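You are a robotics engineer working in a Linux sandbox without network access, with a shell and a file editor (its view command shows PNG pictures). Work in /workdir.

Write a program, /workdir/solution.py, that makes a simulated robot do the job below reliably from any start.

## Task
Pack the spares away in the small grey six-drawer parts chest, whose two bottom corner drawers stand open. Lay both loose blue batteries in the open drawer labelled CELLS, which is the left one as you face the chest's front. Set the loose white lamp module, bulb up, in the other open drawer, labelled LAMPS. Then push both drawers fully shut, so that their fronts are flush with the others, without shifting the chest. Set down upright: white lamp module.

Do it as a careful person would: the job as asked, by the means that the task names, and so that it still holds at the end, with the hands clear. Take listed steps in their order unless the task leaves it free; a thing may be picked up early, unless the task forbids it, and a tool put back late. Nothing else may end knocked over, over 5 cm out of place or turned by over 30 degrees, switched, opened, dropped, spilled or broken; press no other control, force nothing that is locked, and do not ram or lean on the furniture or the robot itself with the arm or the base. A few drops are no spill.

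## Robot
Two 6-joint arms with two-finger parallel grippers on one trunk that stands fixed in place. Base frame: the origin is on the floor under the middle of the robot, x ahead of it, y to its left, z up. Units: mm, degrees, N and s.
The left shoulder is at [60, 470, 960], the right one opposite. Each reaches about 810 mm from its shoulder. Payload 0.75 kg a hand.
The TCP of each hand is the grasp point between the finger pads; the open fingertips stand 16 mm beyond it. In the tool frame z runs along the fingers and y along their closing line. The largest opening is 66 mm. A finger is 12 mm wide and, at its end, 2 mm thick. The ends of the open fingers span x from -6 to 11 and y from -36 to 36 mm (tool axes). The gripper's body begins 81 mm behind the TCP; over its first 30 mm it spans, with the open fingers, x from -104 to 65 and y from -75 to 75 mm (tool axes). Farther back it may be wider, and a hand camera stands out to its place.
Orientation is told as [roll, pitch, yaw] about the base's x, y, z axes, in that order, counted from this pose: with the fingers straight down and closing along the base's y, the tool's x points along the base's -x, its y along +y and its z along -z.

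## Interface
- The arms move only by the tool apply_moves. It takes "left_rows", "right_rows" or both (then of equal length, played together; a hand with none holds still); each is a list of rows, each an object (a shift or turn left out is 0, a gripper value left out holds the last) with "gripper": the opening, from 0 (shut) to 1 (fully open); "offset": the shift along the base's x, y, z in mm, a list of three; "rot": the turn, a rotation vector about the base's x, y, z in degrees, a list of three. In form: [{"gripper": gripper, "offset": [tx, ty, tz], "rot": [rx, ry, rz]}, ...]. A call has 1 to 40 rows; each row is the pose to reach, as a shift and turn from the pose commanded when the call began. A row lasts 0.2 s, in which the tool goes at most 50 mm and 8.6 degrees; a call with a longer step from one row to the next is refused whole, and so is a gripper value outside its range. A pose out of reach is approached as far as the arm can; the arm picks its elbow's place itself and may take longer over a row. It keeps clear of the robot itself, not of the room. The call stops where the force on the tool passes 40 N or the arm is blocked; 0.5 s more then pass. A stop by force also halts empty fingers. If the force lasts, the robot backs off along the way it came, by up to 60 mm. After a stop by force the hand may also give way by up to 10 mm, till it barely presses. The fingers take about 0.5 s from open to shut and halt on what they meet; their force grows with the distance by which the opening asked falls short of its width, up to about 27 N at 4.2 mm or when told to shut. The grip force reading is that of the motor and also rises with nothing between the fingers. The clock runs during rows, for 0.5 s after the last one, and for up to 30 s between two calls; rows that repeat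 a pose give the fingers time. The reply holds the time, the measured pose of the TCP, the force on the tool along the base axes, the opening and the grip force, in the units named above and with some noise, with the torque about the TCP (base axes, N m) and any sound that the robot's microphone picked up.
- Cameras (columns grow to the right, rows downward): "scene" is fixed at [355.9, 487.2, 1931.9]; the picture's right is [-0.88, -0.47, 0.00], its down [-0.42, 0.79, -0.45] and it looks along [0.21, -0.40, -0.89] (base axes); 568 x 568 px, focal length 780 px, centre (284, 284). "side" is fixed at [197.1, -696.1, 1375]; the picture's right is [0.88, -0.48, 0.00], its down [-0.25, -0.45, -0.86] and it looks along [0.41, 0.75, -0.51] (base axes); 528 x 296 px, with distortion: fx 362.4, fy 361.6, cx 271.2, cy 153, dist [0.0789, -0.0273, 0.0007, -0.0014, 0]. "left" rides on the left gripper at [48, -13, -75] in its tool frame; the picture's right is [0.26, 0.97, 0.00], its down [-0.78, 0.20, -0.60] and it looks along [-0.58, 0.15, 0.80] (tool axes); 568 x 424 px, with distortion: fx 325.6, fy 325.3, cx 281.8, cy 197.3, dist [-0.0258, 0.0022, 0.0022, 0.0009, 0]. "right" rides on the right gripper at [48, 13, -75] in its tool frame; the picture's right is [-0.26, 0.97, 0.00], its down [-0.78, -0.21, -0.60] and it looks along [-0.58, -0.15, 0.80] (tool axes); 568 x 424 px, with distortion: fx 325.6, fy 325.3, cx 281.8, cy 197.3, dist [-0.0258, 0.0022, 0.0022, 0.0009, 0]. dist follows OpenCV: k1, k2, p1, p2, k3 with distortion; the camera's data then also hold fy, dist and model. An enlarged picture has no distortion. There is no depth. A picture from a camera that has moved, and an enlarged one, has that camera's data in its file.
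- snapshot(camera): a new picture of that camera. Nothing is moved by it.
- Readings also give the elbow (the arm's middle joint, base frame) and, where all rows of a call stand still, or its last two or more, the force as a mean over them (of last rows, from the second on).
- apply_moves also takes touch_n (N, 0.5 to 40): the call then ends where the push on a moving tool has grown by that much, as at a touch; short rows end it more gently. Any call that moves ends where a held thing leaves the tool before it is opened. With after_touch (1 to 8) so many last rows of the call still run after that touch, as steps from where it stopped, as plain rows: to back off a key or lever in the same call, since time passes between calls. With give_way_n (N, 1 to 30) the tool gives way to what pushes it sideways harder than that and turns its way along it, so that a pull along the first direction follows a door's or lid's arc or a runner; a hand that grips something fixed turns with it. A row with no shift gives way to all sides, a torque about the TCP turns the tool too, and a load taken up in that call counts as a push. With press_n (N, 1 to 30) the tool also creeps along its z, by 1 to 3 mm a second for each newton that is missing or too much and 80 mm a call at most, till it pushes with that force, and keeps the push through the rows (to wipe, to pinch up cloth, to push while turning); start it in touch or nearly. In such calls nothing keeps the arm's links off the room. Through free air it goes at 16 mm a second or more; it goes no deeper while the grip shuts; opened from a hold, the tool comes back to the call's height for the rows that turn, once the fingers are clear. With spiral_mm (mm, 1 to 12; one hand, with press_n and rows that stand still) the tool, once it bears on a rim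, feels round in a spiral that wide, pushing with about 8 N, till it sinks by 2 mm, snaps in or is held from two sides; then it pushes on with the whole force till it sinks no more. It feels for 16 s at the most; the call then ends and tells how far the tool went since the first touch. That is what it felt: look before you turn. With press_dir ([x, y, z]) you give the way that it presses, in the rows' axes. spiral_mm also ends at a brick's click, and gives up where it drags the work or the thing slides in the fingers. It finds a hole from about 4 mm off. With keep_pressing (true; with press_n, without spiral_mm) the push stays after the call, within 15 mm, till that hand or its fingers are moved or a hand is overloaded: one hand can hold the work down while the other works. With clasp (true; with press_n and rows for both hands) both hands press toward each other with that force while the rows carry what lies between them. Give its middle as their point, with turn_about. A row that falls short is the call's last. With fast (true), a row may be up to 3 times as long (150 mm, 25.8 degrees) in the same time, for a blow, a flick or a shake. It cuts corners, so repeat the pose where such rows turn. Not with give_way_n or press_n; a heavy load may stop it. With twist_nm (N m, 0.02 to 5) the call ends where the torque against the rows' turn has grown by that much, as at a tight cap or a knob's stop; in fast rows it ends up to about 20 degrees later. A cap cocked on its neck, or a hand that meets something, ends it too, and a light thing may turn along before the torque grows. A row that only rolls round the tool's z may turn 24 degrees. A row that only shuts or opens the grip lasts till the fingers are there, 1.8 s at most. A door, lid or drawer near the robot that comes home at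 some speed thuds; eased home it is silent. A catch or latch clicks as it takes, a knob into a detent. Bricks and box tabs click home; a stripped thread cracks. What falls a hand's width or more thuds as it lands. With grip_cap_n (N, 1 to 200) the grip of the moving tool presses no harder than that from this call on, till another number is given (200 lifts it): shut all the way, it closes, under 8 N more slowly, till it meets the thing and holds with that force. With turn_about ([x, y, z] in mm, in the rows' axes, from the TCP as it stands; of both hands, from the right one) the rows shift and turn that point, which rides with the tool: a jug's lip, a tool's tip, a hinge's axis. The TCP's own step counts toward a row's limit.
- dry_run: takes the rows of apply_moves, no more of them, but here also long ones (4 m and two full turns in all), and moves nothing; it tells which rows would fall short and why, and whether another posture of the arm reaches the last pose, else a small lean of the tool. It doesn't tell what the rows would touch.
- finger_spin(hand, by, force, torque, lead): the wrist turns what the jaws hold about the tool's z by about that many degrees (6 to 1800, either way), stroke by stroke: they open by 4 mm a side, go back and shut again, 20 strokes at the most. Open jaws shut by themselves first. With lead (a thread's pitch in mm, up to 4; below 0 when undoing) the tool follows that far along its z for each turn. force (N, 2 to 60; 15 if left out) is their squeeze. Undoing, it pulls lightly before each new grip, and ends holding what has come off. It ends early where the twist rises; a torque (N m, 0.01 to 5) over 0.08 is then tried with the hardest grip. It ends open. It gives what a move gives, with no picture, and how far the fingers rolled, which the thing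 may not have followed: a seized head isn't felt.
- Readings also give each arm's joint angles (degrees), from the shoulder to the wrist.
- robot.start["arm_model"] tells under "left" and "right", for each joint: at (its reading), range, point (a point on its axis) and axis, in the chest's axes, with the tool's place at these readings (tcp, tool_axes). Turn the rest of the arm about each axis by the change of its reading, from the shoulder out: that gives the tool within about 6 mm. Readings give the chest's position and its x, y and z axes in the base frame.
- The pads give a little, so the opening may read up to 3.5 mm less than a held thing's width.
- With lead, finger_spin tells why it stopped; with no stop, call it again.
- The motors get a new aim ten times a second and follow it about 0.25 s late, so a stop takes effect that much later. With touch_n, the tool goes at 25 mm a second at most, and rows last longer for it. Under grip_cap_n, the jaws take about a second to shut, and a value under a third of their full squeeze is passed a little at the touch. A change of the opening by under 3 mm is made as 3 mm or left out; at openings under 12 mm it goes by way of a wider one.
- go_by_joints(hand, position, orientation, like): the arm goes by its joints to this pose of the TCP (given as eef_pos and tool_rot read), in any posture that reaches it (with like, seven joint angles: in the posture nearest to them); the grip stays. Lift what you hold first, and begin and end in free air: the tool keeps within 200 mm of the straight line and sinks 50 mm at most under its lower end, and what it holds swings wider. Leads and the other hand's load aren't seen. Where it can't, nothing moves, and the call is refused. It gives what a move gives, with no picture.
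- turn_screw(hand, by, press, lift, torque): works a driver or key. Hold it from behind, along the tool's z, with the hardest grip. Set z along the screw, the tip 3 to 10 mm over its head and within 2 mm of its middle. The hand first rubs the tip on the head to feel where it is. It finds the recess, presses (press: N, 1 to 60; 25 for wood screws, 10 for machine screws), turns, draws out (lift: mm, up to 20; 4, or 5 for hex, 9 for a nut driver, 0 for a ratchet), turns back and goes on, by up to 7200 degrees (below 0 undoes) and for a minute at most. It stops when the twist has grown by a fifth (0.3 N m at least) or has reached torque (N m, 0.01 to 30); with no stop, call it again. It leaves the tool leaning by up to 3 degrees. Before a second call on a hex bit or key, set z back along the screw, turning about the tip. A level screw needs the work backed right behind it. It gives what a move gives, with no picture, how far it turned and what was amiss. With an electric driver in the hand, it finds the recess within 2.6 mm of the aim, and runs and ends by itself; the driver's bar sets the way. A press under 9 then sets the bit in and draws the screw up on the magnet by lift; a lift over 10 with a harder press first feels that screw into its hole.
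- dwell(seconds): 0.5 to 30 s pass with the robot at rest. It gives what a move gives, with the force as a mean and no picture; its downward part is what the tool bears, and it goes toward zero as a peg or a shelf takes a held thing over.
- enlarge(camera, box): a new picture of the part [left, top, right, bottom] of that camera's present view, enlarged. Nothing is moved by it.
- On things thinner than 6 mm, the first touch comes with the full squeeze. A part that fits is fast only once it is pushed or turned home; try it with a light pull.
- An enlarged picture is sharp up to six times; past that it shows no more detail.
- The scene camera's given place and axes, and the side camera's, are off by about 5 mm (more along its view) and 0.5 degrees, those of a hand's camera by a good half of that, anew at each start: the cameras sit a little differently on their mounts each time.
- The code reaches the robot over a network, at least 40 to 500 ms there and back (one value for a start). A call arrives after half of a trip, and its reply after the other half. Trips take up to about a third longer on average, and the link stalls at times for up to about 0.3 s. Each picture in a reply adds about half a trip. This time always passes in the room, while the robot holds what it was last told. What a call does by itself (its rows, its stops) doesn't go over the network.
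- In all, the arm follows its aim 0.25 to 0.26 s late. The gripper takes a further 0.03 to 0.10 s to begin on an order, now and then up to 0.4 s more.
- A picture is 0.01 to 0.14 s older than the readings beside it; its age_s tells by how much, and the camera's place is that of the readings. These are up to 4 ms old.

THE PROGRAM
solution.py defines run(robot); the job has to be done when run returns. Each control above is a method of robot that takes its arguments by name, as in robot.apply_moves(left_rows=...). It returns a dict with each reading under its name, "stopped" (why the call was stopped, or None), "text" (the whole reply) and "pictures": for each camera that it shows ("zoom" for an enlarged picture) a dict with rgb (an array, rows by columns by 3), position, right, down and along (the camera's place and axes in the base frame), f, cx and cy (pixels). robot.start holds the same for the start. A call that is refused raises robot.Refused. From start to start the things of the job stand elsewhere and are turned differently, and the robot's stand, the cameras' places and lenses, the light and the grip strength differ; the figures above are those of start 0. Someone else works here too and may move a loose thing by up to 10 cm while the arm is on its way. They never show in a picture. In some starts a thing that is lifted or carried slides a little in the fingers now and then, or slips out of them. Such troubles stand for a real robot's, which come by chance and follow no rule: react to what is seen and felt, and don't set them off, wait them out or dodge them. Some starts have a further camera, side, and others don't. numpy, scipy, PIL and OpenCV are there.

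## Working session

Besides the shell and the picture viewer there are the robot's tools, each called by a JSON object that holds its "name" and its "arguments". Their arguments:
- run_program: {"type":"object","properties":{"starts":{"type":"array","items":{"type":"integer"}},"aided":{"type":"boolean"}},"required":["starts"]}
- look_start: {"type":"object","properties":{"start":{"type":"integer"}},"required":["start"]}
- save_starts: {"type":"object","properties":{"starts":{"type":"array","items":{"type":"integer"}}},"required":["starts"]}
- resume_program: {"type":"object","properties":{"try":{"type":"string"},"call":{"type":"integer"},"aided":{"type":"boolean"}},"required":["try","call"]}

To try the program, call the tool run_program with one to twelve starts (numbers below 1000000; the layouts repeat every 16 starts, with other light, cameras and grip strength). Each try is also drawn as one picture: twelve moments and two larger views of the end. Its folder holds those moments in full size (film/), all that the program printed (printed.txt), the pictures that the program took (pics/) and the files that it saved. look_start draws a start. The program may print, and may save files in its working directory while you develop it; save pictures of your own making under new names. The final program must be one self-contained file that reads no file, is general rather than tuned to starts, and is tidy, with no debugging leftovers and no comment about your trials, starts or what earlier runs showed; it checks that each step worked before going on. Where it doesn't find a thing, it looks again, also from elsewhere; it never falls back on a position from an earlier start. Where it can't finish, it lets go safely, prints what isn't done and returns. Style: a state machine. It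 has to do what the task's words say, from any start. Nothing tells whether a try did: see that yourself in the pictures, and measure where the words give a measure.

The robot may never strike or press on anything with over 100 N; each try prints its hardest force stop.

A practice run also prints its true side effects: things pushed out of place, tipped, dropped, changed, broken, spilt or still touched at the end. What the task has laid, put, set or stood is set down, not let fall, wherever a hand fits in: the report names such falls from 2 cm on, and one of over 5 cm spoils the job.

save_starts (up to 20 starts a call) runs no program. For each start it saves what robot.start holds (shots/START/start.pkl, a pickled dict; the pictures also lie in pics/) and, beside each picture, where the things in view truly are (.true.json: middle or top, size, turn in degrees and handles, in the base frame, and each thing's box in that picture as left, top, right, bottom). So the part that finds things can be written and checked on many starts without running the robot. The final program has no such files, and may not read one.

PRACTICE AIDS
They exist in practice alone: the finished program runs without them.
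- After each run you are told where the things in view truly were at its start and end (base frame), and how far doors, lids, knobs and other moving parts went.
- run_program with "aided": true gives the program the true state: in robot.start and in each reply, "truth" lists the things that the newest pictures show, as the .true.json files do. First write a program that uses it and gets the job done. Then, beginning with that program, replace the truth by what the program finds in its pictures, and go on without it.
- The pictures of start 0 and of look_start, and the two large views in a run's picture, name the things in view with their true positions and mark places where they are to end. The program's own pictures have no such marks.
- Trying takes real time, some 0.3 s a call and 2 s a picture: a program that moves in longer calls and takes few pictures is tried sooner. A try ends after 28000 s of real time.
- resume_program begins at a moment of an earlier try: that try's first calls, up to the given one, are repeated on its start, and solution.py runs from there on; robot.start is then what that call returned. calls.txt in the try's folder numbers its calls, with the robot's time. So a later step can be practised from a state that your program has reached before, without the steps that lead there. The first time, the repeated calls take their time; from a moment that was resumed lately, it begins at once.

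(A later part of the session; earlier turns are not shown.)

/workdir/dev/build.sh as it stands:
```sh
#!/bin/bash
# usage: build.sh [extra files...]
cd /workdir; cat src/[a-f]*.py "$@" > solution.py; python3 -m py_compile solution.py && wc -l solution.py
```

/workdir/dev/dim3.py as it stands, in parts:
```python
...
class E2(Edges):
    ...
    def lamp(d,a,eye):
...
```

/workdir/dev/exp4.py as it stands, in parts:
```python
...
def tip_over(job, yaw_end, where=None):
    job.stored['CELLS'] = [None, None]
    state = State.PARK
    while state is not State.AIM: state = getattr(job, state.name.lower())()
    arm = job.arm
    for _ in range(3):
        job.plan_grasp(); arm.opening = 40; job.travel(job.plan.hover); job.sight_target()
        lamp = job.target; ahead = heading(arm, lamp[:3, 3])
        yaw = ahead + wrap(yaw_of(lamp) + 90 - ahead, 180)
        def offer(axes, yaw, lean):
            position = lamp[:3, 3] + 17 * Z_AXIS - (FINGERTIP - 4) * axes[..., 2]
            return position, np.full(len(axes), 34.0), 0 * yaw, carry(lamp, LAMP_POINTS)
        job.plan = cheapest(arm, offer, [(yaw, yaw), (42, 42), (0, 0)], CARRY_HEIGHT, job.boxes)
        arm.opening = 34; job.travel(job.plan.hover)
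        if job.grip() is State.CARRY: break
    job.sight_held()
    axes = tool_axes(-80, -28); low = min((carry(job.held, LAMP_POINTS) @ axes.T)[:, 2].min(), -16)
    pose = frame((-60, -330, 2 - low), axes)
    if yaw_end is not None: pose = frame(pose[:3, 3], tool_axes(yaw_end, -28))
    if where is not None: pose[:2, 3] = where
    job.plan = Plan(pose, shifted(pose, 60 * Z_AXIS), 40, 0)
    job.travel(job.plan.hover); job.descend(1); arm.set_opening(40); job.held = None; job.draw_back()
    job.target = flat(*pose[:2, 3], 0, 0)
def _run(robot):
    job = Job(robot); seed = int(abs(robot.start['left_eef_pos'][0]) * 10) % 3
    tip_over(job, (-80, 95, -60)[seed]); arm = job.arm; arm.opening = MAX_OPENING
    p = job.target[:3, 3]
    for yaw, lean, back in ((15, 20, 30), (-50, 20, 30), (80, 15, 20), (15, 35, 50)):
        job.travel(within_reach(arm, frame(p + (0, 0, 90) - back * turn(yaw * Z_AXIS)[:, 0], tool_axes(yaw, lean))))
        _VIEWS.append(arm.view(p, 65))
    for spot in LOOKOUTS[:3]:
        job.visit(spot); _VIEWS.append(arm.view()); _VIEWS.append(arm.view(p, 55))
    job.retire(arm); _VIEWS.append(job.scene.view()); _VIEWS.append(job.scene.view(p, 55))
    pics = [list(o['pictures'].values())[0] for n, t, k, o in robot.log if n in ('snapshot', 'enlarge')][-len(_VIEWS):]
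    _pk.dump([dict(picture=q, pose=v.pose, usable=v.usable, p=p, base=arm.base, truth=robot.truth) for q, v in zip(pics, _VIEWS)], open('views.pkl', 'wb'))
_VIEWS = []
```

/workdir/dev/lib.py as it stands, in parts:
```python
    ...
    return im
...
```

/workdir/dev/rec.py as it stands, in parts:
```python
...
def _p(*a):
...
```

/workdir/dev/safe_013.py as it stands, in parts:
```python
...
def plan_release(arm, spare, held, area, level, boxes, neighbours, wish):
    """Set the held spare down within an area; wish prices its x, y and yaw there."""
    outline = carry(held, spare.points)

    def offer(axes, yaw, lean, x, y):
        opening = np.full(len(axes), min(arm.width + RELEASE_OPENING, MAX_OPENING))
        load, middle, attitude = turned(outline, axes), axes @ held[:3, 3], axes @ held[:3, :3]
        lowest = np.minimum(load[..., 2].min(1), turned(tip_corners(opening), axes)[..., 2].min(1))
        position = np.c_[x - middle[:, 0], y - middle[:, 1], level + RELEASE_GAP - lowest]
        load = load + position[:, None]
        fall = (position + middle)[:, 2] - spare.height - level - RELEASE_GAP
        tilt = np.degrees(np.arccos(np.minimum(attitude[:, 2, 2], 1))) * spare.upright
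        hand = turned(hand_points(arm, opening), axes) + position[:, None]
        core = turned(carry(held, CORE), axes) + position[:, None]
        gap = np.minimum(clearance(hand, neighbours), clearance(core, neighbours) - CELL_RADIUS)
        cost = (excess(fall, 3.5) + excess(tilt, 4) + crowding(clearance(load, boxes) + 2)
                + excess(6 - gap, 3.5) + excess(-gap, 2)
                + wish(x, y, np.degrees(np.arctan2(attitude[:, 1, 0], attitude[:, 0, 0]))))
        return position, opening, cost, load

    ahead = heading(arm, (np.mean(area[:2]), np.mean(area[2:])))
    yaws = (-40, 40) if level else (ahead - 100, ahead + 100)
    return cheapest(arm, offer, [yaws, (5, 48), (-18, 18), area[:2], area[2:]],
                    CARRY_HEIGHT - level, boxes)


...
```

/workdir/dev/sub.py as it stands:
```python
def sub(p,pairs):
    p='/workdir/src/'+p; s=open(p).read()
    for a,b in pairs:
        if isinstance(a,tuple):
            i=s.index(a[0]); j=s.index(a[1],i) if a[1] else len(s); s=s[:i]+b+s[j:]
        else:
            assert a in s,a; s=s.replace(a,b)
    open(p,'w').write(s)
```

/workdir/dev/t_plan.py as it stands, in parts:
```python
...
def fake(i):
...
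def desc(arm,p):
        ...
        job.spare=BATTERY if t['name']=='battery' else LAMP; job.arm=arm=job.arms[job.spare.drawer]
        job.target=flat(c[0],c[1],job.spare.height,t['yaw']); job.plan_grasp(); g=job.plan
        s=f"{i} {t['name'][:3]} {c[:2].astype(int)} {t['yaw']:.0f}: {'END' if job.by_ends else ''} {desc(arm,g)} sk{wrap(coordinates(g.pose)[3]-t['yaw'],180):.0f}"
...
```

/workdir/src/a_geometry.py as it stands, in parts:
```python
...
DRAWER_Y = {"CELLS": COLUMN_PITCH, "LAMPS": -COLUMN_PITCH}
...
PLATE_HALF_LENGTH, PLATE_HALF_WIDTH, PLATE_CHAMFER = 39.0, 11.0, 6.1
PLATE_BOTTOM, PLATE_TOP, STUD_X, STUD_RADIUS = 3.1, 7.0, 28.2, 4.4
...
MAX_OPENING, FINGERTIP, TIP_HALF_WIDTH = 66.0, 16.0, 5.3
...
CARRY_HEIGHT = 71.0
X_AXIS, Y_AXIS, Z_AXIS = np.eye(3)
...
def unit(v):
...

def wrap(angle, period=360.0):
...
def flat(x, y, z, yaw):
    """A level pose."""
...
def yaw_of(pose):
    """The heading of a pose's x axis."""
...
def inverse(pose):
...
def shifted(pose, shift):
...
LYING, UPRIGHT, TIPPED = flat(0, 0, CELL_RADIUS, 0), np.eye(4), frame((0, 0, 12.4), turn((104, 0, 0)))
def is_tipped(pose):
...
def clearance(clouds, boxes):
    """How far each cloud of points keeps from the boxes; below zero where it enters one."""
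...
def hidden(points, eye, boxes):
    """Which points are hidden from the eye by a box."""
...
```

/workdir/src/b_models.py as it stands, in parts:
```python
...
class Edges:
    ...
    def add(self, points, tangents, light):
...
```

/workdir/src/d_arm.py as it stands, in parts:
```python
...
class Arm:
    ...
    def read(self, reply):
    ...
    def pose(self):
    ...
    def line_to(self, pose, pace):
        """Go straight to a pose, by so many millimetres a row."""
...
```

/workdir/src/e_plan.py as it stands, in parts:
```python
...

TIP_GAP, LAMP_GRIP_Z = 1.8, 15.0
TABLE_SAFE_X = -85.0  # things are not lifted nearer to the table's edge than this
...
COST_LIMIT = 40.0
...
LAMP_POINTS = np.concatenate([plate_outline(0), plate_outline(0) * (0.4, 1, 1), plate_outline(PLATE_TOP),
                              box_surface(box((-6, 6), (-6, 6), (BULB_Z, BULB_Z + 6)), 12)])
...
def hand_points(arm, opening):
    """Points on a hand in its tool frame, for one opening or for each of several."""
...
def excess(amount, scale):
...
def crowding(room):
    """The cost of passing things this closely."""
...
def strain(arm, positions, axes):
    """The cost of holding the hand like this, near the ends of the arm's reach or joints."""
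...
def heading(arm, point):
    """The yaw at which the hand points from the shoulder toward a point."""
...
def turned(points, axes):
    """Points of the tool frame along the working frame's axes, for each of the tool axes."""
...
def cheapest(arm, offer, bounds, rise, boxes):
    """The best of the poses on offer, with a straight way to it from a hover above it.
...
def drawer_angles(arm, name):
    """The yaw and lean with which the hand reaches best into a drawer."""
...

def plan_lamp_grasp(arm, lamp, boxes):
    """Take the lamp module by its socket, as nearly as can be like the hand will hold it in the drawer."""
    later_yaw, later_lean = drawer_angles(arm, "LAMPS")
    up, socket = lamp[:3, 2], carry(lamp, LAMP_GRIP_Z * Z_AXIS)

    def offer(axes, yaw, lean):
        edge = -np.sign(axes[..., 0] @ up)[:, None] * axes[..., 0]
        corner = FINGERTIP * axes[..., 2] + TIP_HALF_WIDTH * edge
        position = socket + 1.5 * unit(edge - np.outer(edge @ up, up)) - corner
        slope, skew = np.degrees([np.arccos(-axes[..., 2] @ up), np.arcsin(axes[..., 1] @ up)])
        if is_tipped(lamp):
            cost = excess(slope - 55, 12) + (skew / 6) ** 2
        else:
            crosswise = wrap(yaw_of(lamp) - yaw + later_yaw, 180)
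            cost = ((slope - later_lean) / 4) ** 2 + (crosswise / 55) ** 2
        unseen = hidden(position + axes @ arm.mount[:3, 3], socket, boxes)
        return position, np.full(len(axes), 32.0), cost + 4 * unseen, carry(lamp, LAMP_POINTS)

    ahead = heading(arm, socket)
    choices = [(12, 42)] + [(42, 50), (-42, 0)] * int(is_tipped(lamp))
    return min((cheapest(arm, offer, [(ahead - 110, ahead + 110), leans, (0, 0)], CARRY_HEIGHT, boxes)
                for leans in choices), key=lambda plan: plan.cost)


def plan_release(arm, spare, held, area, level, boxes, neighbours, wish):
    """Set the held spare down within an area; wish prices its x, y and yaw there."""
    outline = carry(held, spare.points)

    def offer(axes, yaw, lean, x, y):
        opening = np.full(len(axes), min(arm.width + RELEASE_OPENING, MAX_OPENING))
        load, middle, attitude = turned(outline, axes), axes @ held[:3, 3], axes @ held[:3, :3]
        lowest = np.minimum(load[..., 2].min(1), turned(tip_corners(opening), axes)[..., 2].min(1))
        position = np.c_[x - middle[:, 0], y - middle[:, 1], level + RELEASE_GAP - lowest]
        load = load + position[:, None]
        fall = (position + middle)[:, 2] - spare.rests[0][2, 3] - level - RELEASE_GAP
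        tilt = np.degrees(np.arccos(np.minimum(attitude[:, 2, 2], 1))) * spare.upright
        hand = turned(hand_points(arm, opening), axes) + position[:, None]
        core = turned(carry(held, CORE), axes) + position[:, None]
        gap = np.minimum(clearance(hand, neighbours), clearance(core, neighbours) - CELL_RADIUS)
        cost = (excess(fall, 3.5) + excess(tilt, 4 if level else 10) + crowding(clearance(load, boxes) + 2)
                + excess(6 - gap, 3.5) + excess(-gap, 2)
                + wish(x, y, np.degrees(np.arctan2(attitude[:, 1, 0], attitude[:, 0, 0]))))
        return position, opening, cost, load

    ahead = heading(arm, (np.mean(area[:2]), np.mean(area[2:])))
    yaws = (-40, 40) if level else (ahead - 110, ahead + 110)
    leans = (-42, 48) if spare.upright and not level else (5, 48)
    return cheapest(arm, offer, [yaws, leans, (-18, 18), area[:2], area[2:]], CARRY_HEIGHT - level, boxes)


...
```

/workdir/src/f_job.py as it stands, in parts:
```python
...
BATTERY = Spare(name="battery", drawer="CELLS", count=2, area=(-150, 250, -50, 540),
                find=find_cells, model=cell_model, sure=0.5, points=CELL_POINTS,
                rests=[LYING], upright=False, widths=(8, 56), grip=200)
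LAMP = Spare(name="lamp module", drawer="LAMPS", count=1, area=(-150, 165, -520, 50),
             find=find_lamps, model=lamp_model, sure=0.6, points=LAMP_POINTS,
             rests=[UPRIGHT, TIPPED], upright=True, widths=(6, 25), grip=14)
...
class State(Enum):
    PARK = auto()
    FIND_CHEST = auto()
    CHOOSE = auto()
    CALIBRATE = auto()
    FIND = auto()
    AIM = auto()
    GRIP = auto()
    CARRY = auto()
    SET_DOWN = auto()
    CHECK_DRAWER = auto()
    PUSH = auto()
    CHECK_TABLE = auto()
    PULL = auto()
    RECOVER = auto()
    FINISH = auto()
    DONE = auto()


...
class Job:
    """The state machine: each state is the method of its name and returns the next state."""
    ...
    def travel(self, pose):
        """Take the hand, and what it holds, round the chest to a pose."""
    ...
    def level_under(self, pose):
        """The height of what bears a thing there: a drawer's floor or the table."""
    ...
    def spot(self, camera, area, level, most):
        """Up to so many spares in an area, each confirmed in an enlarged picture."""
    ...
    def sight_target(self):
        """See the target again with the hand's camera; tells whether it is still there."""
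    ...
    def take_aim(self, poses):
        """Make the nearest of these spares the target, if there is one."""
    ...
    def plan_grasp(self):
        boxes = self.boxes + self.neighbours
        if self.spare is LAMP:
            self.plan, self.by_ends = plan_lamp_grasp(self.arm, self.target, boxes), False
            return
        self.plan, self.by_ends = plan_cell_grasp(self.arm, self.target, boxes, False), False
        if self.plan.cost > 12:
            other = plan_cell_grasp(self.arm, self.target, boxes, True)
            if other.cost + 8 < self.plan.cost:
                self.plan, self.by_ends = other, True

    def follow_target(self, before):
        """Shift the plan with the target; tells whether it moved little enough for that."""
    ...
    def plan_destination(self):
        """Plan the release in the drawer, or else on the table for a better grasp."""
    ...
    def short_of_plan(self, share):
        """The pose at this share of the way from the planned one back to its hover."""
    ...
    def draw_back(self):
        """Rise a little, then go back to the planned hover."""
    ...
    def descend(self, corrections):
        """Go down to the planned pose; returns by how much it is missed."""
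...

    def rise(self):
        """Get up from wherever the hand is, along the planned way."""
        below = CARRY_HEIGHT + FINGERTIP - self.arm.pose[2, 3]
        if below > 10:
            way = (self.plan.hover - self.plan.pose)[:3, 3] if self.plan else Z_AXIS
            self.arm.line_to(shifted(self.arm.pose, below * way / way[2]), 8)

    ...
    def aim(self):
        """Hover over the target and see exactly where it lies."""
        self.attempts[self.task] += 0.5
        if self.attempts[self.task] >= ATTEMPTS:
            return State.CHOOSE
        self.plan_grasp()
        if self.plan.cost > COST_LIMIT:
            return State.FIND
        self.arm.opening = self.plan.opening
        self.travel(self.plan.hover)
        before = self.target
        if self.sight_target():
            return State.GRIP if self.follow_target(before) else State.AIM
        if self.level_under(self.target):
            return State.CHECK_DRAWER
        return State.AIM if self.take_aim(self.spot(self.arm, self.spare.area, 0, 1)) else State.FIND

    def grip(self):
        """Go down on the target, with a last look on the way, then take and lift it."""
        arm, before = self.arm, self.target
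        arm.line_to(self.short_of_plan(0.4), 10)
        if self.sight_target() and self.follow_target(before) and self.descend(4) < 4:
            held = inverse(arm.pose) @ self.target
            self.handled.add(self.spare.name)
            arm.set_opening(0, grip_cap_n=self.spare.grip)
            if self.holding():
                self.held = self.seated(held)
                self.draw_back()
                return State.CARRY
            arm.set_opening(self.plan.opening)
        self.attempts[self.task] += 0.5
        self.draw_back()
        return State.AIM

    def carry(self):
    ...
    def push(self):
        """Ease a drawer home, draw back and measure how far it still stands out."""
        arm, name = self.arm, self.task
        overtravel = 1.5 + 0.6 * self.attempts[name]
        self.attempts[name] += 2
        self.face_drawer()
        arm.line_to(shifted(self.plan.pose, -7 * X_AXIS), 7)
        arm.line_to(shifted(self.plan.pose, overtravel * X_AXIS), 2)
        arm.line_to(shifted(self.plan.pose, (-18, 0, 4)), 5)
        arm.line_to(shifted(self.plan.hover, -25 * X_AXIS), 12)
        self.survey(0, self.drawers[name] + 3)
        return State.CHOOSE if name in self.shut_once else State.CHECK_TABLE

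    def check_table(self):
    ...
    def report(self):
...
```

```bash
cd /workdir/dev; python3 - <<'E'
from sub import sub
sub('f_job.py',[("        return State.CHOOSE if name in self.shut_once else State.CHECK_TABLE\n","        filled = len(self.stored[name]) == self.spare.count\n        return State.CHECK_TABLE if filled and name not in self.shut_once else State.CHOOSE\n")])
E
sed -i 's/job.spare.height/job.spare.rests[0][2,3]/g' t_plan.py
cat > t_plan2.py <<'E'
__name__='x'; exec(open('/workdir/dev/t_plan.py').read())
i=int(sys.argv[1]); job,O,th=fake(i); job.spare=LAMP; job.arm=arm=job.arms['LAMPS']; job.spot=lambda *a:[]; print(O)
for xy,lev in (((-60,-300),0),((30,-230),0),((-60,-108),8)):
  for yaw in range(0,360,45):
    job.target=flat(*xy,lev,yaw)@TIPPED; job.plan_grasp(); g=job.plan
    job.held=inverse(g.pose)@job.target; arm.width=11; job.plan_destination(); P=job.plan; W=P.pose@job.held
    print(xy,yaw,desc(arm,g),'->',int(job.into_drawer),desc(arm,P),'tilt %.0f'%np.degrees(np.arccos(W[2,2])))
E
(python3 t_plan2.py 0 > t.txt & python3 t_plan2.py 9 > h.txt; wait); cat t.txt h.txt
```

```text
[655.   0. 800.]
(-60, -300) 0 c0.8 tip(-60 -319 6) y89 l45 r0 d533 o32 -> 0 c4.2 tip(-78 -389 24) y-91 l-42 r-1 d520 o20 tilt 17
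(-60, -300) 45 c22.2 tip(-46 -314 7) y-45 l-1 r0 d575 o32 -> 0 c37.5 tip(-34 -271 22) y50 l48 r0 d464 o20 tilt 55
(-60, -300) 90 c25.9 tip(-41 -300 8) y0 l12 r0 d540 o32 -> 0 c55.2 tip(-13 -257 20) y-14 l48 r-0 d495 o20 tilt 68
(-60, -300) 135 c26.0 tip(-46 -286 8) y46 l12 r0 d542 o32 -> 0 c55.3 tip(-22 -359 20) y-21 l48 r-0 d456 o20 tilt 68
(-60, -300) 180 c19.4 tip(-61 -281 7) y-71 l34 r-0 d581 o32 -> 0 c10.0 tip(-81 -332 25) y-69 l-42 r18 d520 o20 tilt 27
(-60, -300) 225 c1.4 tip(-73 -287 6) y-45 l45 r0 d506 o32 -> 0 c4.2 tip(-79 -361 24) y-87 l-42 r-0 d526 o20 tilt 17
(-60, -300) 270 c3.9 tip(-80 -300 8) y-2 l29 r0 d446 o32 -> 0 c14.1 tip(-37 -387 25) y116 l-42 r-2 d534 o20 tilt 33
(-60, -300) 315 c1.2 tip(-73 -313 6) y47 l45 r0 d420 o32 -> 0 c4.1 tip(-76 -380 24) y-87 l-42 r2 d525 o20 tilt 17
(30, -230) 0 c12.6 tip(30 -248 6) y74 l45 r-0 d588 o32 -> 0 c3.8 tip(-51 -400 23) y96 l-42 r-16 d530 o20 tilt 17
(30, -230) 45 c87.4 tip(43 -241 12) y-8 l50 r0 d537 o32 -> 0 c122.0 tip(-40 -331 23) y73 l48 r-17 d466 o20 tilt 95
(30, -230) 90 c55.6 tip(48 -229 10) y15 l35 r0 d563 o32 -> 0 c93.4 tip(-30 -305 15) y64 l48 r-4 d486 o20 tilt 91
(30, -230) 135 c49.4 tip(44 -217 10) y38 l30 r0 d586 o32 -> 0 c83.2 tip(-21 -321 17) y52 l48 r2 d480 o20 tilt 85
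(30, -230) 180 c68.4 tip(31 -212 11) y65 l38 r0 d588 o32 -> 0 c96.6 tip(-30 -372 16) y35 l48 r6 d442 o20 tilt 92
(30, -230) 225 c36.5 tip(16 -218 7) y-12 l36 r0 d561 o32 -> 0 c22.4 tip(-73 -353 31) y-74 l-42 r18 d516 o20 tilt 29
(30, -230) 270 c0.6 tip(11 -230 7) y-1 l41 r0 d524 o32 -> 0 c6.3 tip(-73 -359 24) y-90 l-42 r-1 d528 o20 tilt 21
(30, -230) 315 c0.2 tip(17 -243 6) y46 l45 r0 d519 o32 -> 0 c4.2 tip(-80 -379 24) y-88 l-42 r1 d521 o20 tilt 17
(-60, -108) 0 c31.8 tip(-60 -127 15) y90 l44 r0 d569 o32 -> 0 c4.6 tip(-78 -389 24) y-89 l-42 r-0 d525 o20 tilt 18
(-60, -108) 45 c68.3 tip(-46 -120 18) y-17 l30 r0 d588 o32 -> 0 c80.8 tip(-44 -323 17) y64 l48 r-9 d461 o20 tilt 84
(-60, -108) 90 c46.0 tip(-41 -108 18) y0 l26 r0 d588 o32 -> 0 c77.1 tip(-24 -346 17) y43 l48 r0 d453 o20 tilt 82
(-60, -108) 135 c44.5 tip(-46 -95 17) y42 l22 r0 d588 o32 -> 0 c70.3 tip(-26 -353 18) y47 l48 r1 d462 o20 tilt 78
(-60, -108) 180 c90.5 tip(-58 -90 18) y57 l24 r0 d580 o32 -> 0 c67.3 tip(-28 -249 19) y47 l48 r15 d490 o20 tilt 76
(-60, -108) 225 c70.1 tip(-73 -96 14) y-18 l50 r0 d561 o32 -> 0 c7.0 tip(-72 -386 27) y-74 l-42 r18 d521 o20 tilt 15
(-60, -108) 270 c27.4 tip(-80 -108 17) y0 l15 r0 d589 o32 -> 0 c28.5 tip(-52 -397 25) y115 l-42 r0 d524 o20 tilt 47
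(-60, -108) 315 c43.1 tip(-74 -122 16) y44 l27 r0 d532 o32 -> 0 c15.9 tip(-42 -368 25) y118 l-42 r-1 d536 o20 tilt 35
[655. -50. 800.]
(-60, -300) 0 c1.0 tip(-60 -319 6) y88 l45 r0 d532 o32 -> 0 c4.2 tip(-56 -361 24) y106 l-42 r-2 d531 o20 tilt 17
(-60, -300) 45 c19.3 tip(-46 -314 7) y-46 l-6 r0 d574 o32 -> 0 c31.7 tip(-37 -234 23) y61 l48 r1 d485 o20 tilt 50
(-60, -300) 90 c21.4 tip(-41 -300 7) y-0 l-0 r0 d571 o32 -> 0 c38.5 tip(-24 -274 22) y53 l48 r0 d476 o20 tilt 56
(-60, -300) 135 c20.9 tip(-46 -286 7) y46 l-0 r0 d569 o32 -> 0 c38.2 tip(-36 -262 22) y49 l48 r-1 d454 o20 tilt 56
(-60, -300) 180 c11.1 tip(-60 -280 8) y97 l-27 r0 d577 o32 -> 0 c10.6 tip(-22 -375 25) y-20 l48 r-6 d444 o20 tilt 28
(-60, -300) 225 c1.3 tip(-73 -287 6) y-45 l45 r0 d478 o32 -> 0 c4.2 tip(-78 -377 24) y-93 l-42 r0 d518 o20 tilt 17
(-60, -300) 270 c4.7 tip(-80 -300 8) y-1 l26 r0 d438 o32 -> 0 c16.5 tip(-64 -395 25) y105 l-42 r-1 d519 o20 tilt 36
(-60, -300) 315 c1.0 tip(-73 -313 6) y45 l45 r0 d414 o32 -> 0 c4.2 tip(-66 -379 24) y106 l-42 r0 d522 o20 tilt 17
(30, -230) 0 c11.5 tip(30 -249 6) y76 l46 r0 d588 o32 -> 0 c3.7 tip(-67 -388 23) y88 l-42 r-14 d525 o20 tilt 16
(30, -230) 45 c88.1 tip(43 -241 11) y-8 l50 r0 d516 o32 -> 0 c122.3 tip(-39 -276 23) y71 l48 r-17 d464 o20 tilt 95
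(30, -230) 90 c54.1 tip(48 -229 10) y18 l33 r0 d554 o32 -> 0 c88.8 tip(-34 -389 16) y-32 l48 r-5 d449 o20 tilt 89
(30, -230) 135 c44.6 tip(44 -217 10) y40 l25 r0 d588 o32 -> 0 c76.0 tip(-39 -266 18) y70 l48 r2 d506 o20 tilt 81
(30, -230) 180 c63.5 tip(31 -212 10) y67 l34 r0 d588 o32 -> 0 c89.4 tip(-32 -321 16) y48 l48 r6 d468 o20 tilt 89
(30, -230) 225 c35.4 tip(16 -218 7) y-12 l35 r0 d540 o32 -> 0 c22.9 tip(-71 -315 31) y-74 l-42 r18 d520 o20 tilt 30
(30, -230) 270 c1.1 tip(11 -230 7) y-2 l38 r0 d513 o32 -> 0 c8.2 tip(-77 -361 24) y-93 l-42 r-2 d523 o20 tilt 25
(30, -230) 315 c0.2 tip(17 -243 6) y45 l45 r0 d508 o32 -> 0 c4.2 tip(-73 -370 24) y-94 l-42 r-0 d522 o20 tilt 17
(-60, -108) 0 c30.2 tip(-60 -127 15) y90 l44 r0 d554 o32 -> 0 c4.6 tip(-66 -406 24) y101 l-42 r0 d526 o20 tilt 18
(-60, -108) 45 c50.4 tip(-46 -121 17) y-29 l22 r0 d588 o32 -> 0 c70.0 tip(-19 -308 19) y-24 l48 r-7 d477 o20 tilt 78
(-60, -108) 90 c36.1 tip(-41 -108 17) y0 l16 r0 d588 o32 -> 0 c61.5 tip(-36 -303 20) y53 l48 r-0 d463 o20 tilt 72
(-60, -108) 135 c37.6 tip(-46 -95 17) y40 l20 r0 d569 o32 -> 0 c67.1 tip(-37 -313 19) y61 l48 r2 d486 o20 tilt 76
(-60, -108) 180 c88.8 tip(-58 -90 18) y45 l19 r0 d566 o32 -> 0 c66.1 tip(-48 -292 23) y46 l47 r18 d468 o20 tilt 71
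(-60, -108) 225 c51.6 tip(-74 -94 16) y-30 l23 r0 d582 o32 -> 0 c18.4 tip(-71 -381 25) y-82 l-42 r14 d517 o20 tilt 38
(-60, -108) 270 c15.5 tip(-79 -108 14) y0 l13 r0 d567 o32 -> 0 c30.8 tip(-70 -294 23) y-90 l-42 r0 d526 o20 tilt 49
(-60, -108) 315 c33.8 tip(-74 -121 14) y46 l12 r0 d560 o32 -> 0 c30.8 tip(-54 -361 23) y-95 l-42 r1 d532 o20 tilt 50
```

```bash
cd /workdir/dev; python3 - <<'E'
from sub import sub
sub('e_plan.py',[
(("def plan_lamp_grasp(","def plan_release("),'''def plan_lamp_grasp(arm, lamp, boxes):
    """Take the lamp module by its socket, leaning as the hand will in the drawer."""
    later_yaw, later_lean = drawer_angles(arm, "LAMPS")
    socket = lamp[:3, 3] + LAMP_GRIP_Z * Z_AXIS

    def offer(axes, yaw, lean):
        forward = -unit(axes[..., 0] * (1, 1, 0))
        position = socket - 1.5 * forward - FINGERTIP * axes[..., 2] - TIP_HALF_WIDTH * axes[..., 0]
        crosswise = wrap(yaw_of(lamp) - yaw + later_yaw, 180)
        unseen = hidden(position + axes @ arm.mount[:3, 3], socket, boxes)
        cost = ((lean - later_lean) / 4) ** 2 + (crosswise / 55) ** 2 + 4 * unseen
        return position, np.full(len(axes), LAMP_OPENING), cost, carry(lamp, LAMP_POINTS)

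    ahead = heading(arm, socket)
    return cheapest(arm, offer, [(ahead - 90, ahead + 90), (12, 42), (0, 0)], CARRY_HEIGHT, boxes)


def righting_stroke(lamp):
    """The level shift of the fingertips that rolls a tipped lamp module onto its feet."""
    return -32 * unit(lamp[:3, 2] * (1, 1, 0))


def plan_righting(arm, lamp, boxes):
    """Put the fingertips astride a tipped lamp module's socket, behind its plate's raised edge."""
    stroke = righting_stroke(lamp)
    tips = carry(lamp, (0, PLATE_HALF_WIDTH, PLATE_TOP)) - stroke / 2 - 6 * Z_AXIS

    def offer(axes, yaw, lean):
        opening, position = np.full(len(axes), LAMP_OPENING), tips - FINGERTIP * axes[..., 2]
        at_end = turned(hand_points(arm, opening), axes) + (position + stroke)[:, None]
        skew = wrap(yaw - yaw_of(lamp) + 90, 180)
        cost = (skew / 6) ** 2 + crowding(clearance(at_end, boxes) + 3) + strain(arm, position + stroke, axes) / 2
        return position, opening, cost, np.zeros((0, 3))

    ahead = heading(arm, tips)
    square = ahead + wrap(yaw_of(lamp) + 90 - ahead, 180)
    return min((cheapest(arm, offer, [(yaw - 25, yaw + 25), (0, 34), (-8, 8)], CARRY_HEIGHT - 10, boxes)
                for yaw in (square, square - 180, square + 180) if abs(yaw - ahead) < 135),
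               key=lambda plan: plan.cost)


'''),
("TIP_GAP, LAMP_GRIP_Z = 1.8, 15.0","TIP_GAP, LAMP_GRIP_Z, LAMP_OPENING = 1.8, 15.0, 32.0"),
("excess(tilt, 4 if level else 10)","excess(tilt, 4)"),
('''    yaws = (-40, 40) if level else (ahead - 110, ahead + 110)
    leans = (-42, 48) if spare.upright and not level else (5, 48)
    return cheapest(arm, offer, [yaws, leans, (-18, 18)''','''    yaws = (-40, 40) if level else (ahead - 100, ahead + 100)
    return cheapest(arm, offer, [yaws, (5, 48), (-18, 18)'''),
])
sub('f_job.py',[
("    GRIP = auto()\n","    STAND_UP = auto()\n    GRIP = auto()\n"),
("            self.plan, self.by_ends = plan_lamp_grasp(self.arm, self.target, boxes), False\n",
 "            planner = plan_righting if is_tipped(self.target) else plan_lamp_grasp\n            self.plan, self.by_ends = planner(self.arm, self.target, boxes), False\n"),
("    def rise(self):",'''    def approach(self):
        """Go down on the target, with a last look on the way; tells whether the hand got there."""
        before = self.target
        self.arm.line_to(self.short_of_plan(0.4), 10)
        return self.sight_target() and self.follow_target(before) and self.descend(4) < 4

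    def rise(self):'''),
(("        self.plan_grasp()\n        if self.plan.cost > COST_LIMIT:","            held = inverse"),'''        self.plan_grasp()
        before, in_drawer = self.target, self.level_under(self.target) > 0
        if self.plan.cost < COST_LIMIT:
            self.arm.opening = self.plan.opening
            self.travel(self.plan.hover)
            if self.sight_target():
                if not self.follow_target(before):
                    return State.AIM
                return State.STAND_UP if is_tipped(self.target) else State.GRIP
            if not in_drawer and self.take_aim(self.spot(self.arm, self.spare.area, 0, 1)):
                return State.AIM
        return State.CHECK_DRAWER if in_drawer else State.FIND

    def stand_up(self):
        """Roll the tipped lamp module onto its feet."""
        if self.approach():
            stroke = righting_stroke(self.target)
            self.arm.line_to(shifted(self.plan.pose, stroke), 2.5)
            self.plan = self.plan._replace(hover=shifted(self.plan.hover, stroke))
            self.target = flat(*(self.target[:3, 3] + stroke / 3)[:2], self.level_under(self.target),
                               yaw_of(self.target))
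        self.draw_back()
        return State.AIM

    def grip(self):
        """Take the target and lift it."""
        arm = self.arm
        if self.approach():
'''),
])
E
cat > t_plan2.py <<'E'
__name__='x'; exec(open('/workdir/dev/t_plan.py').read())
i=int(sys.argv[1]); job,O,th=fake(i); job.spare=LAMP; job.arm=arm=job.arms['LAMPS']; job.spot=lambda *a:[]; print(O)
for xy,lev in (((-60,-300),0),((30,-230),0),((-60,-195),0),((-60,-108),8)):
  s=[]
  for yaw in range(0,360,30):
    job.target=flat(*xy,lev,yaw)@TIPPED; job.plan_grasp(); g=job.plan; s.append('%.0f'%g.cost)
  print(xy,*s)
for spare in (LAMP,BATTERY):
  job.spare=spare; job.arm=job.arms[spare.drawer]
  for x,dy in ((-60,0),(-40,20),(-80,-20),(-60,35),(-60,-35),(-20,0)):
    s=[]
    for yaw in range(0,180,30):
      job.target=flat(x,DRAWER_Y[spare.drawer]+dy,8,yaw)@spare.rests[0]; job.plan_grasp(); s.append('%.0f'%job.plan.cost)
    print(spare.name,x,dy,*s)
E
(python3 t_plan2.py 0 > t.txt & python3 t_plan2.py 9 > h.txt; wait); paste t.txt h.txt
```

```text
[655.   0. 800.]	[655. -50. 800.]
(-60, -300) 1 1 0 0 0 0 1 1 0 0 0 0	(-60, -300) 1 1 0 0 0 0 1 1 0 0 0 0
(30, -230) 13 1164 20 5 3 5 16 1304 13 1 0 1	(30, -230) 11 856 18 3 1 2 12 800 13 1 0 1
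(-60, -195) 1 7 7 3 5 5 2 10 38 3 1 0	(-60, -195) 1 3 5 2 5 5 2 8 30 2 1 0
(-60, -108) 29 90 15 9 9 14 20 121 38 24 30 28	(-60, -108) 37 31 10 3 7 13 16 47 26 7 24 26
lamp module -60 0 3 3 4 5 3 3	lamp module -60 0 1 1 2 3 2 1
lamp module -40 20 4 4 6 12 8 5	lamp module -40 20 6 6 8 11 11 7
lamp module -80 -20 36 33 31 32 32 35	lamp module -80 -20 29 22 20 18 22 25
lamp module -60 35 34 42 36 38 35 42	lamp module -60 35 31 30 33 30 32 38
lamp module -60 -35 28 36 30 35 30 36	lamp module -60 -35 28 36 30 35 29 36
lamp module -20 0 8 9 10 10 9 8	lamp module -20 0 5 5 6 7 6 5
battery -60 0 4 13 34 14 20 13	battery -60 0 14 44 41 32 32 24
battery -40 20 29 19 25 6 33 35	battery -40 20 33 39 29 10 37 41
battery -80 -20 20 42 43 33 35 35	battery -80 -20 39 44 50 31 40 38
battery -60 35 41 34 11 1 14 32	battery -60 35 41 39 24 7 19 37
battery -60 -35 50 45 17 15 26 46	battery -60 -35 58 50 19 22 37 47
battery -20 0 6 20 39 32 26 19	battery -20 0 11 41 37 36 33 29
```

```bash
cd /workdir/dev; python3 - <<'E'
from sub import sub
sub('f_job.py',[
("            if self.plan.cost < COST_LIMIT:\n                self.stored[name]","            if self.plan.cost < COST_LIMIT / (1 if is_tipped(self.target) else 2):\n                self.stored[name]"),
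(("        if self.approach():\n            stroke","    def grip(self)"),'''        self.slipped = self.level_under(self.target) > 0
        if self.approach():
            stroke = righting_stroke(self.target)
            self.arm.line_to(shifted(self.plan.pose, stroke), 2.5)
            self.plan = self.plan._replace(hover=shifted(self.plan.hover, stroke))
            self.target = flat(*(self.target[:3, 3] + stroke / 3)[:2], 0, yaw_of(self.target))
        self.draw_back()
        return State.CHECK_DRAWER if self.slipped else State.AIM

'''),
])
E
python3 - <<'E'
s=open('exp4.py').read()
s=s[:s.index('def _run(robot)')]
s=s.replace('''    job.stored['CELLS'] = [None, None]
    state = State.PARK
    while state is not State.AIM: state = getattr(job, state.name.lower())()
''','').replace('-28','-36').replace("position = lamp[:3, 3] + 17 * Z_AXIS - (FINGERTIP - 4) * axes[..., 2]","position = lamp[:3, 3] + 19.5 * Z_AXIS - FINGERTIP * axes[..., 2]")
s+='''
def _run(robot):
    job = Job(robot); job.stored['CELLS'] = [None, None]; job.shut_once.add('CELLS')
    state = State.PARK
    while state is not State.AIM: state = getattr(job, state.name.lower())()
    seed = int(abs(robot.start['left_eef_pos'][0]) * 10) % 2
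    for yaw in ((-80, 125, -50), (100, -100, 70))[seed]:
        _p('=== TIP', yaw); tip_over(job, yaw); job.attempts.clear(); job.search = None; state = State.FIND
        while state not in (State.GRIP, State.CHOOSE): state = getattr(job, state.name.lower())()
    _p('=== GO ON')
    while state is not State.DONE: state = getattr(job, state.name.lower())()
    job.report()
'''
open('exp5.py','w').write(s)
E
cd ..; dev/build.sh dev/rec.py dev/exp5.py
```

```text
1914 solution.py
```

{"name": "run_program", "arguments": {"starts": [19,25], "aided": true}}

```text
start 19: the program ran to its end; ended at 468 s after 199 calls; force stops 0; side effects: spare lamp tipped; picture: runs/014_start19/film.png
truly, at the start (base frame, mm): battery middle [500.0, 387.0, 807.0], turned 164.0 degrees; inside of the cells drawer top [550.0, 158.0, 808.0], turned -90.0 degrees; battery middle [711.0, 298.0, 807.0], turned -18.0 degrees; lamp module middle [579.0, -193.0, 816.0], turned -123.0 degrees; inside of the lamps drawer top [550.0, -58.0, 808.0], turned -90.0 degrees; cells drawer middle [565.0, 158.0, 821.0], slid to 120.0 (shut 0.0, open 125.0); lamps drawer middle [565.0, -58.0, 821.0], slid to 120.0 (shut 0.0, open 125.0); links drawer middle [685.0, 158.0, 883.0], slid to 0.0 (shut 0.0, open 125.0); fuses drawer middle [685.0, 50.0, 883.0], slid to 0.0 (shut 0.0, open 125.0); leds drawer middle [685.0, -58.0, 883.0], slid to 0.0 (shut 0.0, open 125.0); parts chest middle [690.0, 50.0, 864.0], turned -90.0 degrees; resistors drawer middle [685.0, 50.0, 821.0], slid to 0.0 (shut 0.0, open 125.0)
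truly, at the end (base frame, mm): battery middle [500.0, 387.0, 807.0], turned 164.0 degrees; inside of the cells drawer top [550.0, 158.0, 808.0], turned -90.0 degrees; battery middle [711.0, 298.0, 807.0], turned -18.0 degrees; lamp module middle [550.0, -283.0, 809.0], turned -145.0 degrees; inside of the lamps drawer top [550.0, -58.0, 808.0], turned -90.0 degrees; cells drawer middle [565.0, 158.0, 821.0], slid to 120.0 (shut 0.0, open 125.0); lamps drawer middle [565.0, -58.0, 821.0], slid to 120.0 (shut 0.0, open 125.0); leds drawer middle [685.0, -58.0, 883.0], slid to 0.0 (shut 0.0, open 125.0); fuses drawer middle [685.0, 50.0, 883.0], slid to 0.0 (shut 0.0, open 125.0); battery middle [832.0, -317.0, 819.0], turned 0.0 degrees; battery middle [832.0, -336.0, 819.0], turned 180.0 degrees; battery holder middle [832.0, -337.0, 815.0], turned 0.0 degrees; parts chest middle [690.0, 50.0, 864.0], turned -90.0 degrees; resistors drawer middle [685.0, 50.0, 821.0], slid to 0.0 (shut 0.0, open 125.0); five-stud link middle [804.0, -413.0, 817.0], turned 0.0 degrees; short link middle [874.0, -357.0, 817.0], turned 0.0 degrees
truly, parts that move: cells drawer slides from 0 (shut) to 125 (open) mm: 120 at the start, 120 to 120 on the way, 120 at the end; lamps drawer slides from 0 (shut) to 125 (open) mm: 120 at the start, 120 to 120 on the way, 120 at the end; links drawer slides from 0 (shut) to 125 (open) mm: 0 at the start, 0 to 0 on the way, 0 at the end; fuses drawer slides from 0 (shut) to 125 (open) mm: 0 at the start, 0 to 0 on the way, 0 at the end; leds drawer slides from 0 (shut) to 125 (open) mm: 0 at the start, 0 to 0 on the way, 0 at the end; resistors drawer slides from 0 (shut) to 125 (open) mm: 0 at the start, 0 to 0 on the way, 0 at the end
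Traceback (most recent call last):
  File "solution.py", line 1878, in run
    try: _run(r)
         ~~~~^^^
  File "solution.py", line 1910, in _run
    _p('=== TIP', yaw); tip_over(job, yaw); job.attempts.clear(); job.search = None; state = State.FIND
                        ~~~~~~~~^^^^^^^^^^
  File "solution.py", line 1895, in tip_over
    job.sight_held()
    ~~~~~~~~~~~~~~^^
  File "solution.py", line 1833, in g
    o = f(self, *a, **k); after(self, o, *a); return o
  File "solution.py", line 1488, in sight_held
    before, view = self.held, self.arm.close_up(self.held[:3, 3], 62 if self.spare is LAMP else 50)
                                                ~~~~~~~~~^^^^^^^
TypeError: 'NoneType' object is not subscriptable

start 25: the program ran to its end; ended at 450 s after 173 calls; force stops 0; side effects: spare lamp tipped; picture: runs/014_start25/film.png
truly, at the start (base frame, mm): battery middle [618.0, 274.0, 807.0], turned -37.0 degrees; inside of the cells drawer top [600.0, 58.0, 808.0], turned -90.0 degrees; battery middle [552.0, 204.0, 807.0], turned 54.0 degrees; lamp module middle [574.0, -321.0, 816.0], turned -173.0 degrees; inside of the lamps drawer top [600.0, -158.0, 808.0], turned -90.0 degrees; cells drawer middle [615.0, 58.0, 821.0], slid to 120.0 (shut 0.0, open 125.0); lamps drawer middle [615.0, -158.0, 821.0], slid to 120.0 (shut 0.0, open 125.0); leds drawer middle [735.0, -158.0, 883.0], slid to 0.0 (shut 0.0, open 125.0)
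truly, at the end (base frame, mm): battery middle [618.0, 274.0, 807.0], turned -37.0 degrees; inside of the cells drawer top [600.0, 58.0, 808.0], turned -90.0 degrees; battery middle [552.0, 204.0, 807.0], turned 54.0 degrees; lamp module middle [599.0, -384.0, 809.0], turned -170.0 degrees; inside of the lamps drawer top [600.0, -158.0, 808.0], turned -90.0 degrees; cells drawer middle [615.0, 58.0, 821.0], slid to 120.0 (shut 0.0, open 125.0); lamps drawer middle [615.0, -158.0, 821.0], slid to 120.0 (shut 0.0, open 125.0); leds drawer middle [735.0, -158.0, 883.0], slid to 0.0 (shut 0.0, open 125.0); five-stud link middle [854.0, -513.0, 817.0], turned 0.0 degrees; battery middle [882.0, -417.0, 819.0], turned 0.0 degrees; battery middle [882.0, -436.0, 819.0], turned 180.0 degrees; battery holder middle [882.0, -437.0, 815.0], turned 0.0 degrees; fuse module middle [882.0, -569.0, 810.0], turned 0.0 degrees; fuses drawer middle [735.0, -50.0, 883.0], slid to 0.0 (shut 0.0, open 125.0); parts chest middle [740.0, -50.0, 864.0], turned -90.0 degrees; resistors drawer middle [735.0, -50.0, 821.0], slid to 0.0 (shut 0.0, open 125.0)
truly, parts that move: cells drawer slides from 0 (shut) to 125 (open) mm: 120 at the start, 120 to 120 on the way, 120 at the end; lamps drawer slides from 0 (shut) to 125 (open) mm: 120 at the start, 120 to 120 on the way, 120 at the end; leds drawer slides from 0 (shut) to 125 (open) mm: 0 at the start, 0 to 0 on the way, 0 at the end; fuses drawer slides from 0 (shut) to 125 (open) mm: 0 at the start, 0 to 0 on the way, 0 at the end; resistors drawer slides from 0 (shut) to 125 (open) mm: 0 at the start, 0 to 0 on the way, 0 at the end; links drawer slides from 0 (shut) to 125 (open) mm: 0 at the start, 0 to 0 on the way, 0 at the end
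Traceback (most recent call last):
  File "solution.py", line 1878, in run
    try: _run(r)
         ~~~~^^^
  File "solution.py", line 1910, in _run
    _p('=== TIP', yaw); tip_over(job, yaw); job.attempts.clear(); job.search = None; state = State.FIND
                        ~~~~~~~~^^^^^^^^^^
  File "solution.py", line 1895, in tip_over
    job.sight_held()
    ~~~~~~~~~~~~~~^^
  File "solution.py", line 1833, in g
    o = f(self, *a, **k); after(self, o, *a); return o
  File "solution.py", line 1488, in sight_held
    before, view = self.held, self.arm.close_up(self.held[:3, 3], 62 if self.spare is LAMP else 50)
                                                ~~~~~~~~~^^^^^^^
TypeError: 'NoneType' object is not subscriptable
```

```bash
cd /workdir; for r in 19 25; do awk '/=== TIP/{n++} n==1' runs/014_start$r/trace.txt | grep -v fits | sed -n '12,42p' | cut -c1-140; echo; done
```

```text
   back (0.9 -0.2 2.8)
[41 86s] FIND lamp module
   spot scene ['(-63 -308 12) est-true (-0.3 -0.1 -0.5) yaw 179 tilt 104']
[43 86s] AIM lamp module
   grasp  c0.6 tip(-59 -333 15) ang(100 0 -6) d500 o32 target (-63 -308 12) 10
   sight True (-63.9 -306.8 11.5) 11  est-true (-1.0 0.6 -1.1) yaw 180 tilt 104
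[46 104s] STAND_UP lamp module
   sight True (-64.1 -306.5 12.0) 10  est-true (-1.2 0.9 -0.7) yaw 179 tilt 104
   miss (-0.2 0.9 -1.0)
   back (-0.8 -0.3 1.7)
[54 122s] AIM lamp module
   grasp  c0.3 tip(-64 -294 17) ang(45 27 0) d441 o32 target (-66 -296 0) 10
   sight True (-64.9 -293.7 -0.1) 8  est-true (0.0 -0.5 0.2) yaw 180 tilt 0

   back (-0.6 1.1 2.8)
[37 84s] FIND lamp module
   spot scene []
   spot right []
   spot right []
   spot right ['(-54 -350 12) est-true (-0.5 -0.1 -0.5) yaw -0 tilt 104']
[53 131s] AIM lamp module
   grasp  c0.8 tip(-58 -325 15) ang(-80 0 5) d523 o32 target (-54 -350 12) -170
   sight True (-54.8 -352.0 10.2) -170  est-true (-1.5 -2.3 -2.4) yaw -0 tilt 104
[55 146s] STAND_UP lamp module
   sight False (-54.8 -352.0 10.2) -170  est-true (-1.5 -2.3 -2.4) yaw -0 tilt 104
   back (-0.1 -1.9 -0.4)
[58 156s] AIM lamp module
   grasp  c0.8 tip(-59 -327 13) ang(-80 0 7) d516 o32 target (-55 -352 10) -170
   sight False (-54.8 -352.0 10.2) -170  est-true (-1.5 -2.3 -2.4) yaw -0 tilt 104
   spot right []
[63 158s] FIND lamp module
   spot right ['(-54 -350 12) est-true (-0.8 -0.2 -0.5) yaw -0 tilt 104']
[67 175s] AIM lamp module
   grasp  c0.8 tip(-58 -325 15) ang(-80 0 5) d522 o32 target (-54 -350 12) -170
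   sight True (-54.8 -351.9 10.3) -171  est-true (-1.4 -2.2 -2.2) yaw -1 tilt 104
[69 190s] STAND_UP lamp module
   sight False (-54.8 -351.9 10.3) -171  est-true (-1.4 -2.2 -2.2) yaw -1 tilt 104
   back (1.5 -2.4 1.4)
[72 200s] AIM lamp module
   grasp  c0.8 tip(-59 -327 14) ang(-80 0 7) d516 o32 target (-55 -352 10) -171
   sight True (-54.6 -352.2 10.2) -170  est-true (-1.3 -2.5 -2.4) yaw -0 tilt 104
[74 202s] STAND_UP lamp module
   sight False (-54.6 -352.2 10.2) -170  est-true (-1.3 -2.5 -2.4) yaw -0 tilt 104
   back (0.7 0.9 2.1)
[77 213s] AIM lamp module
```

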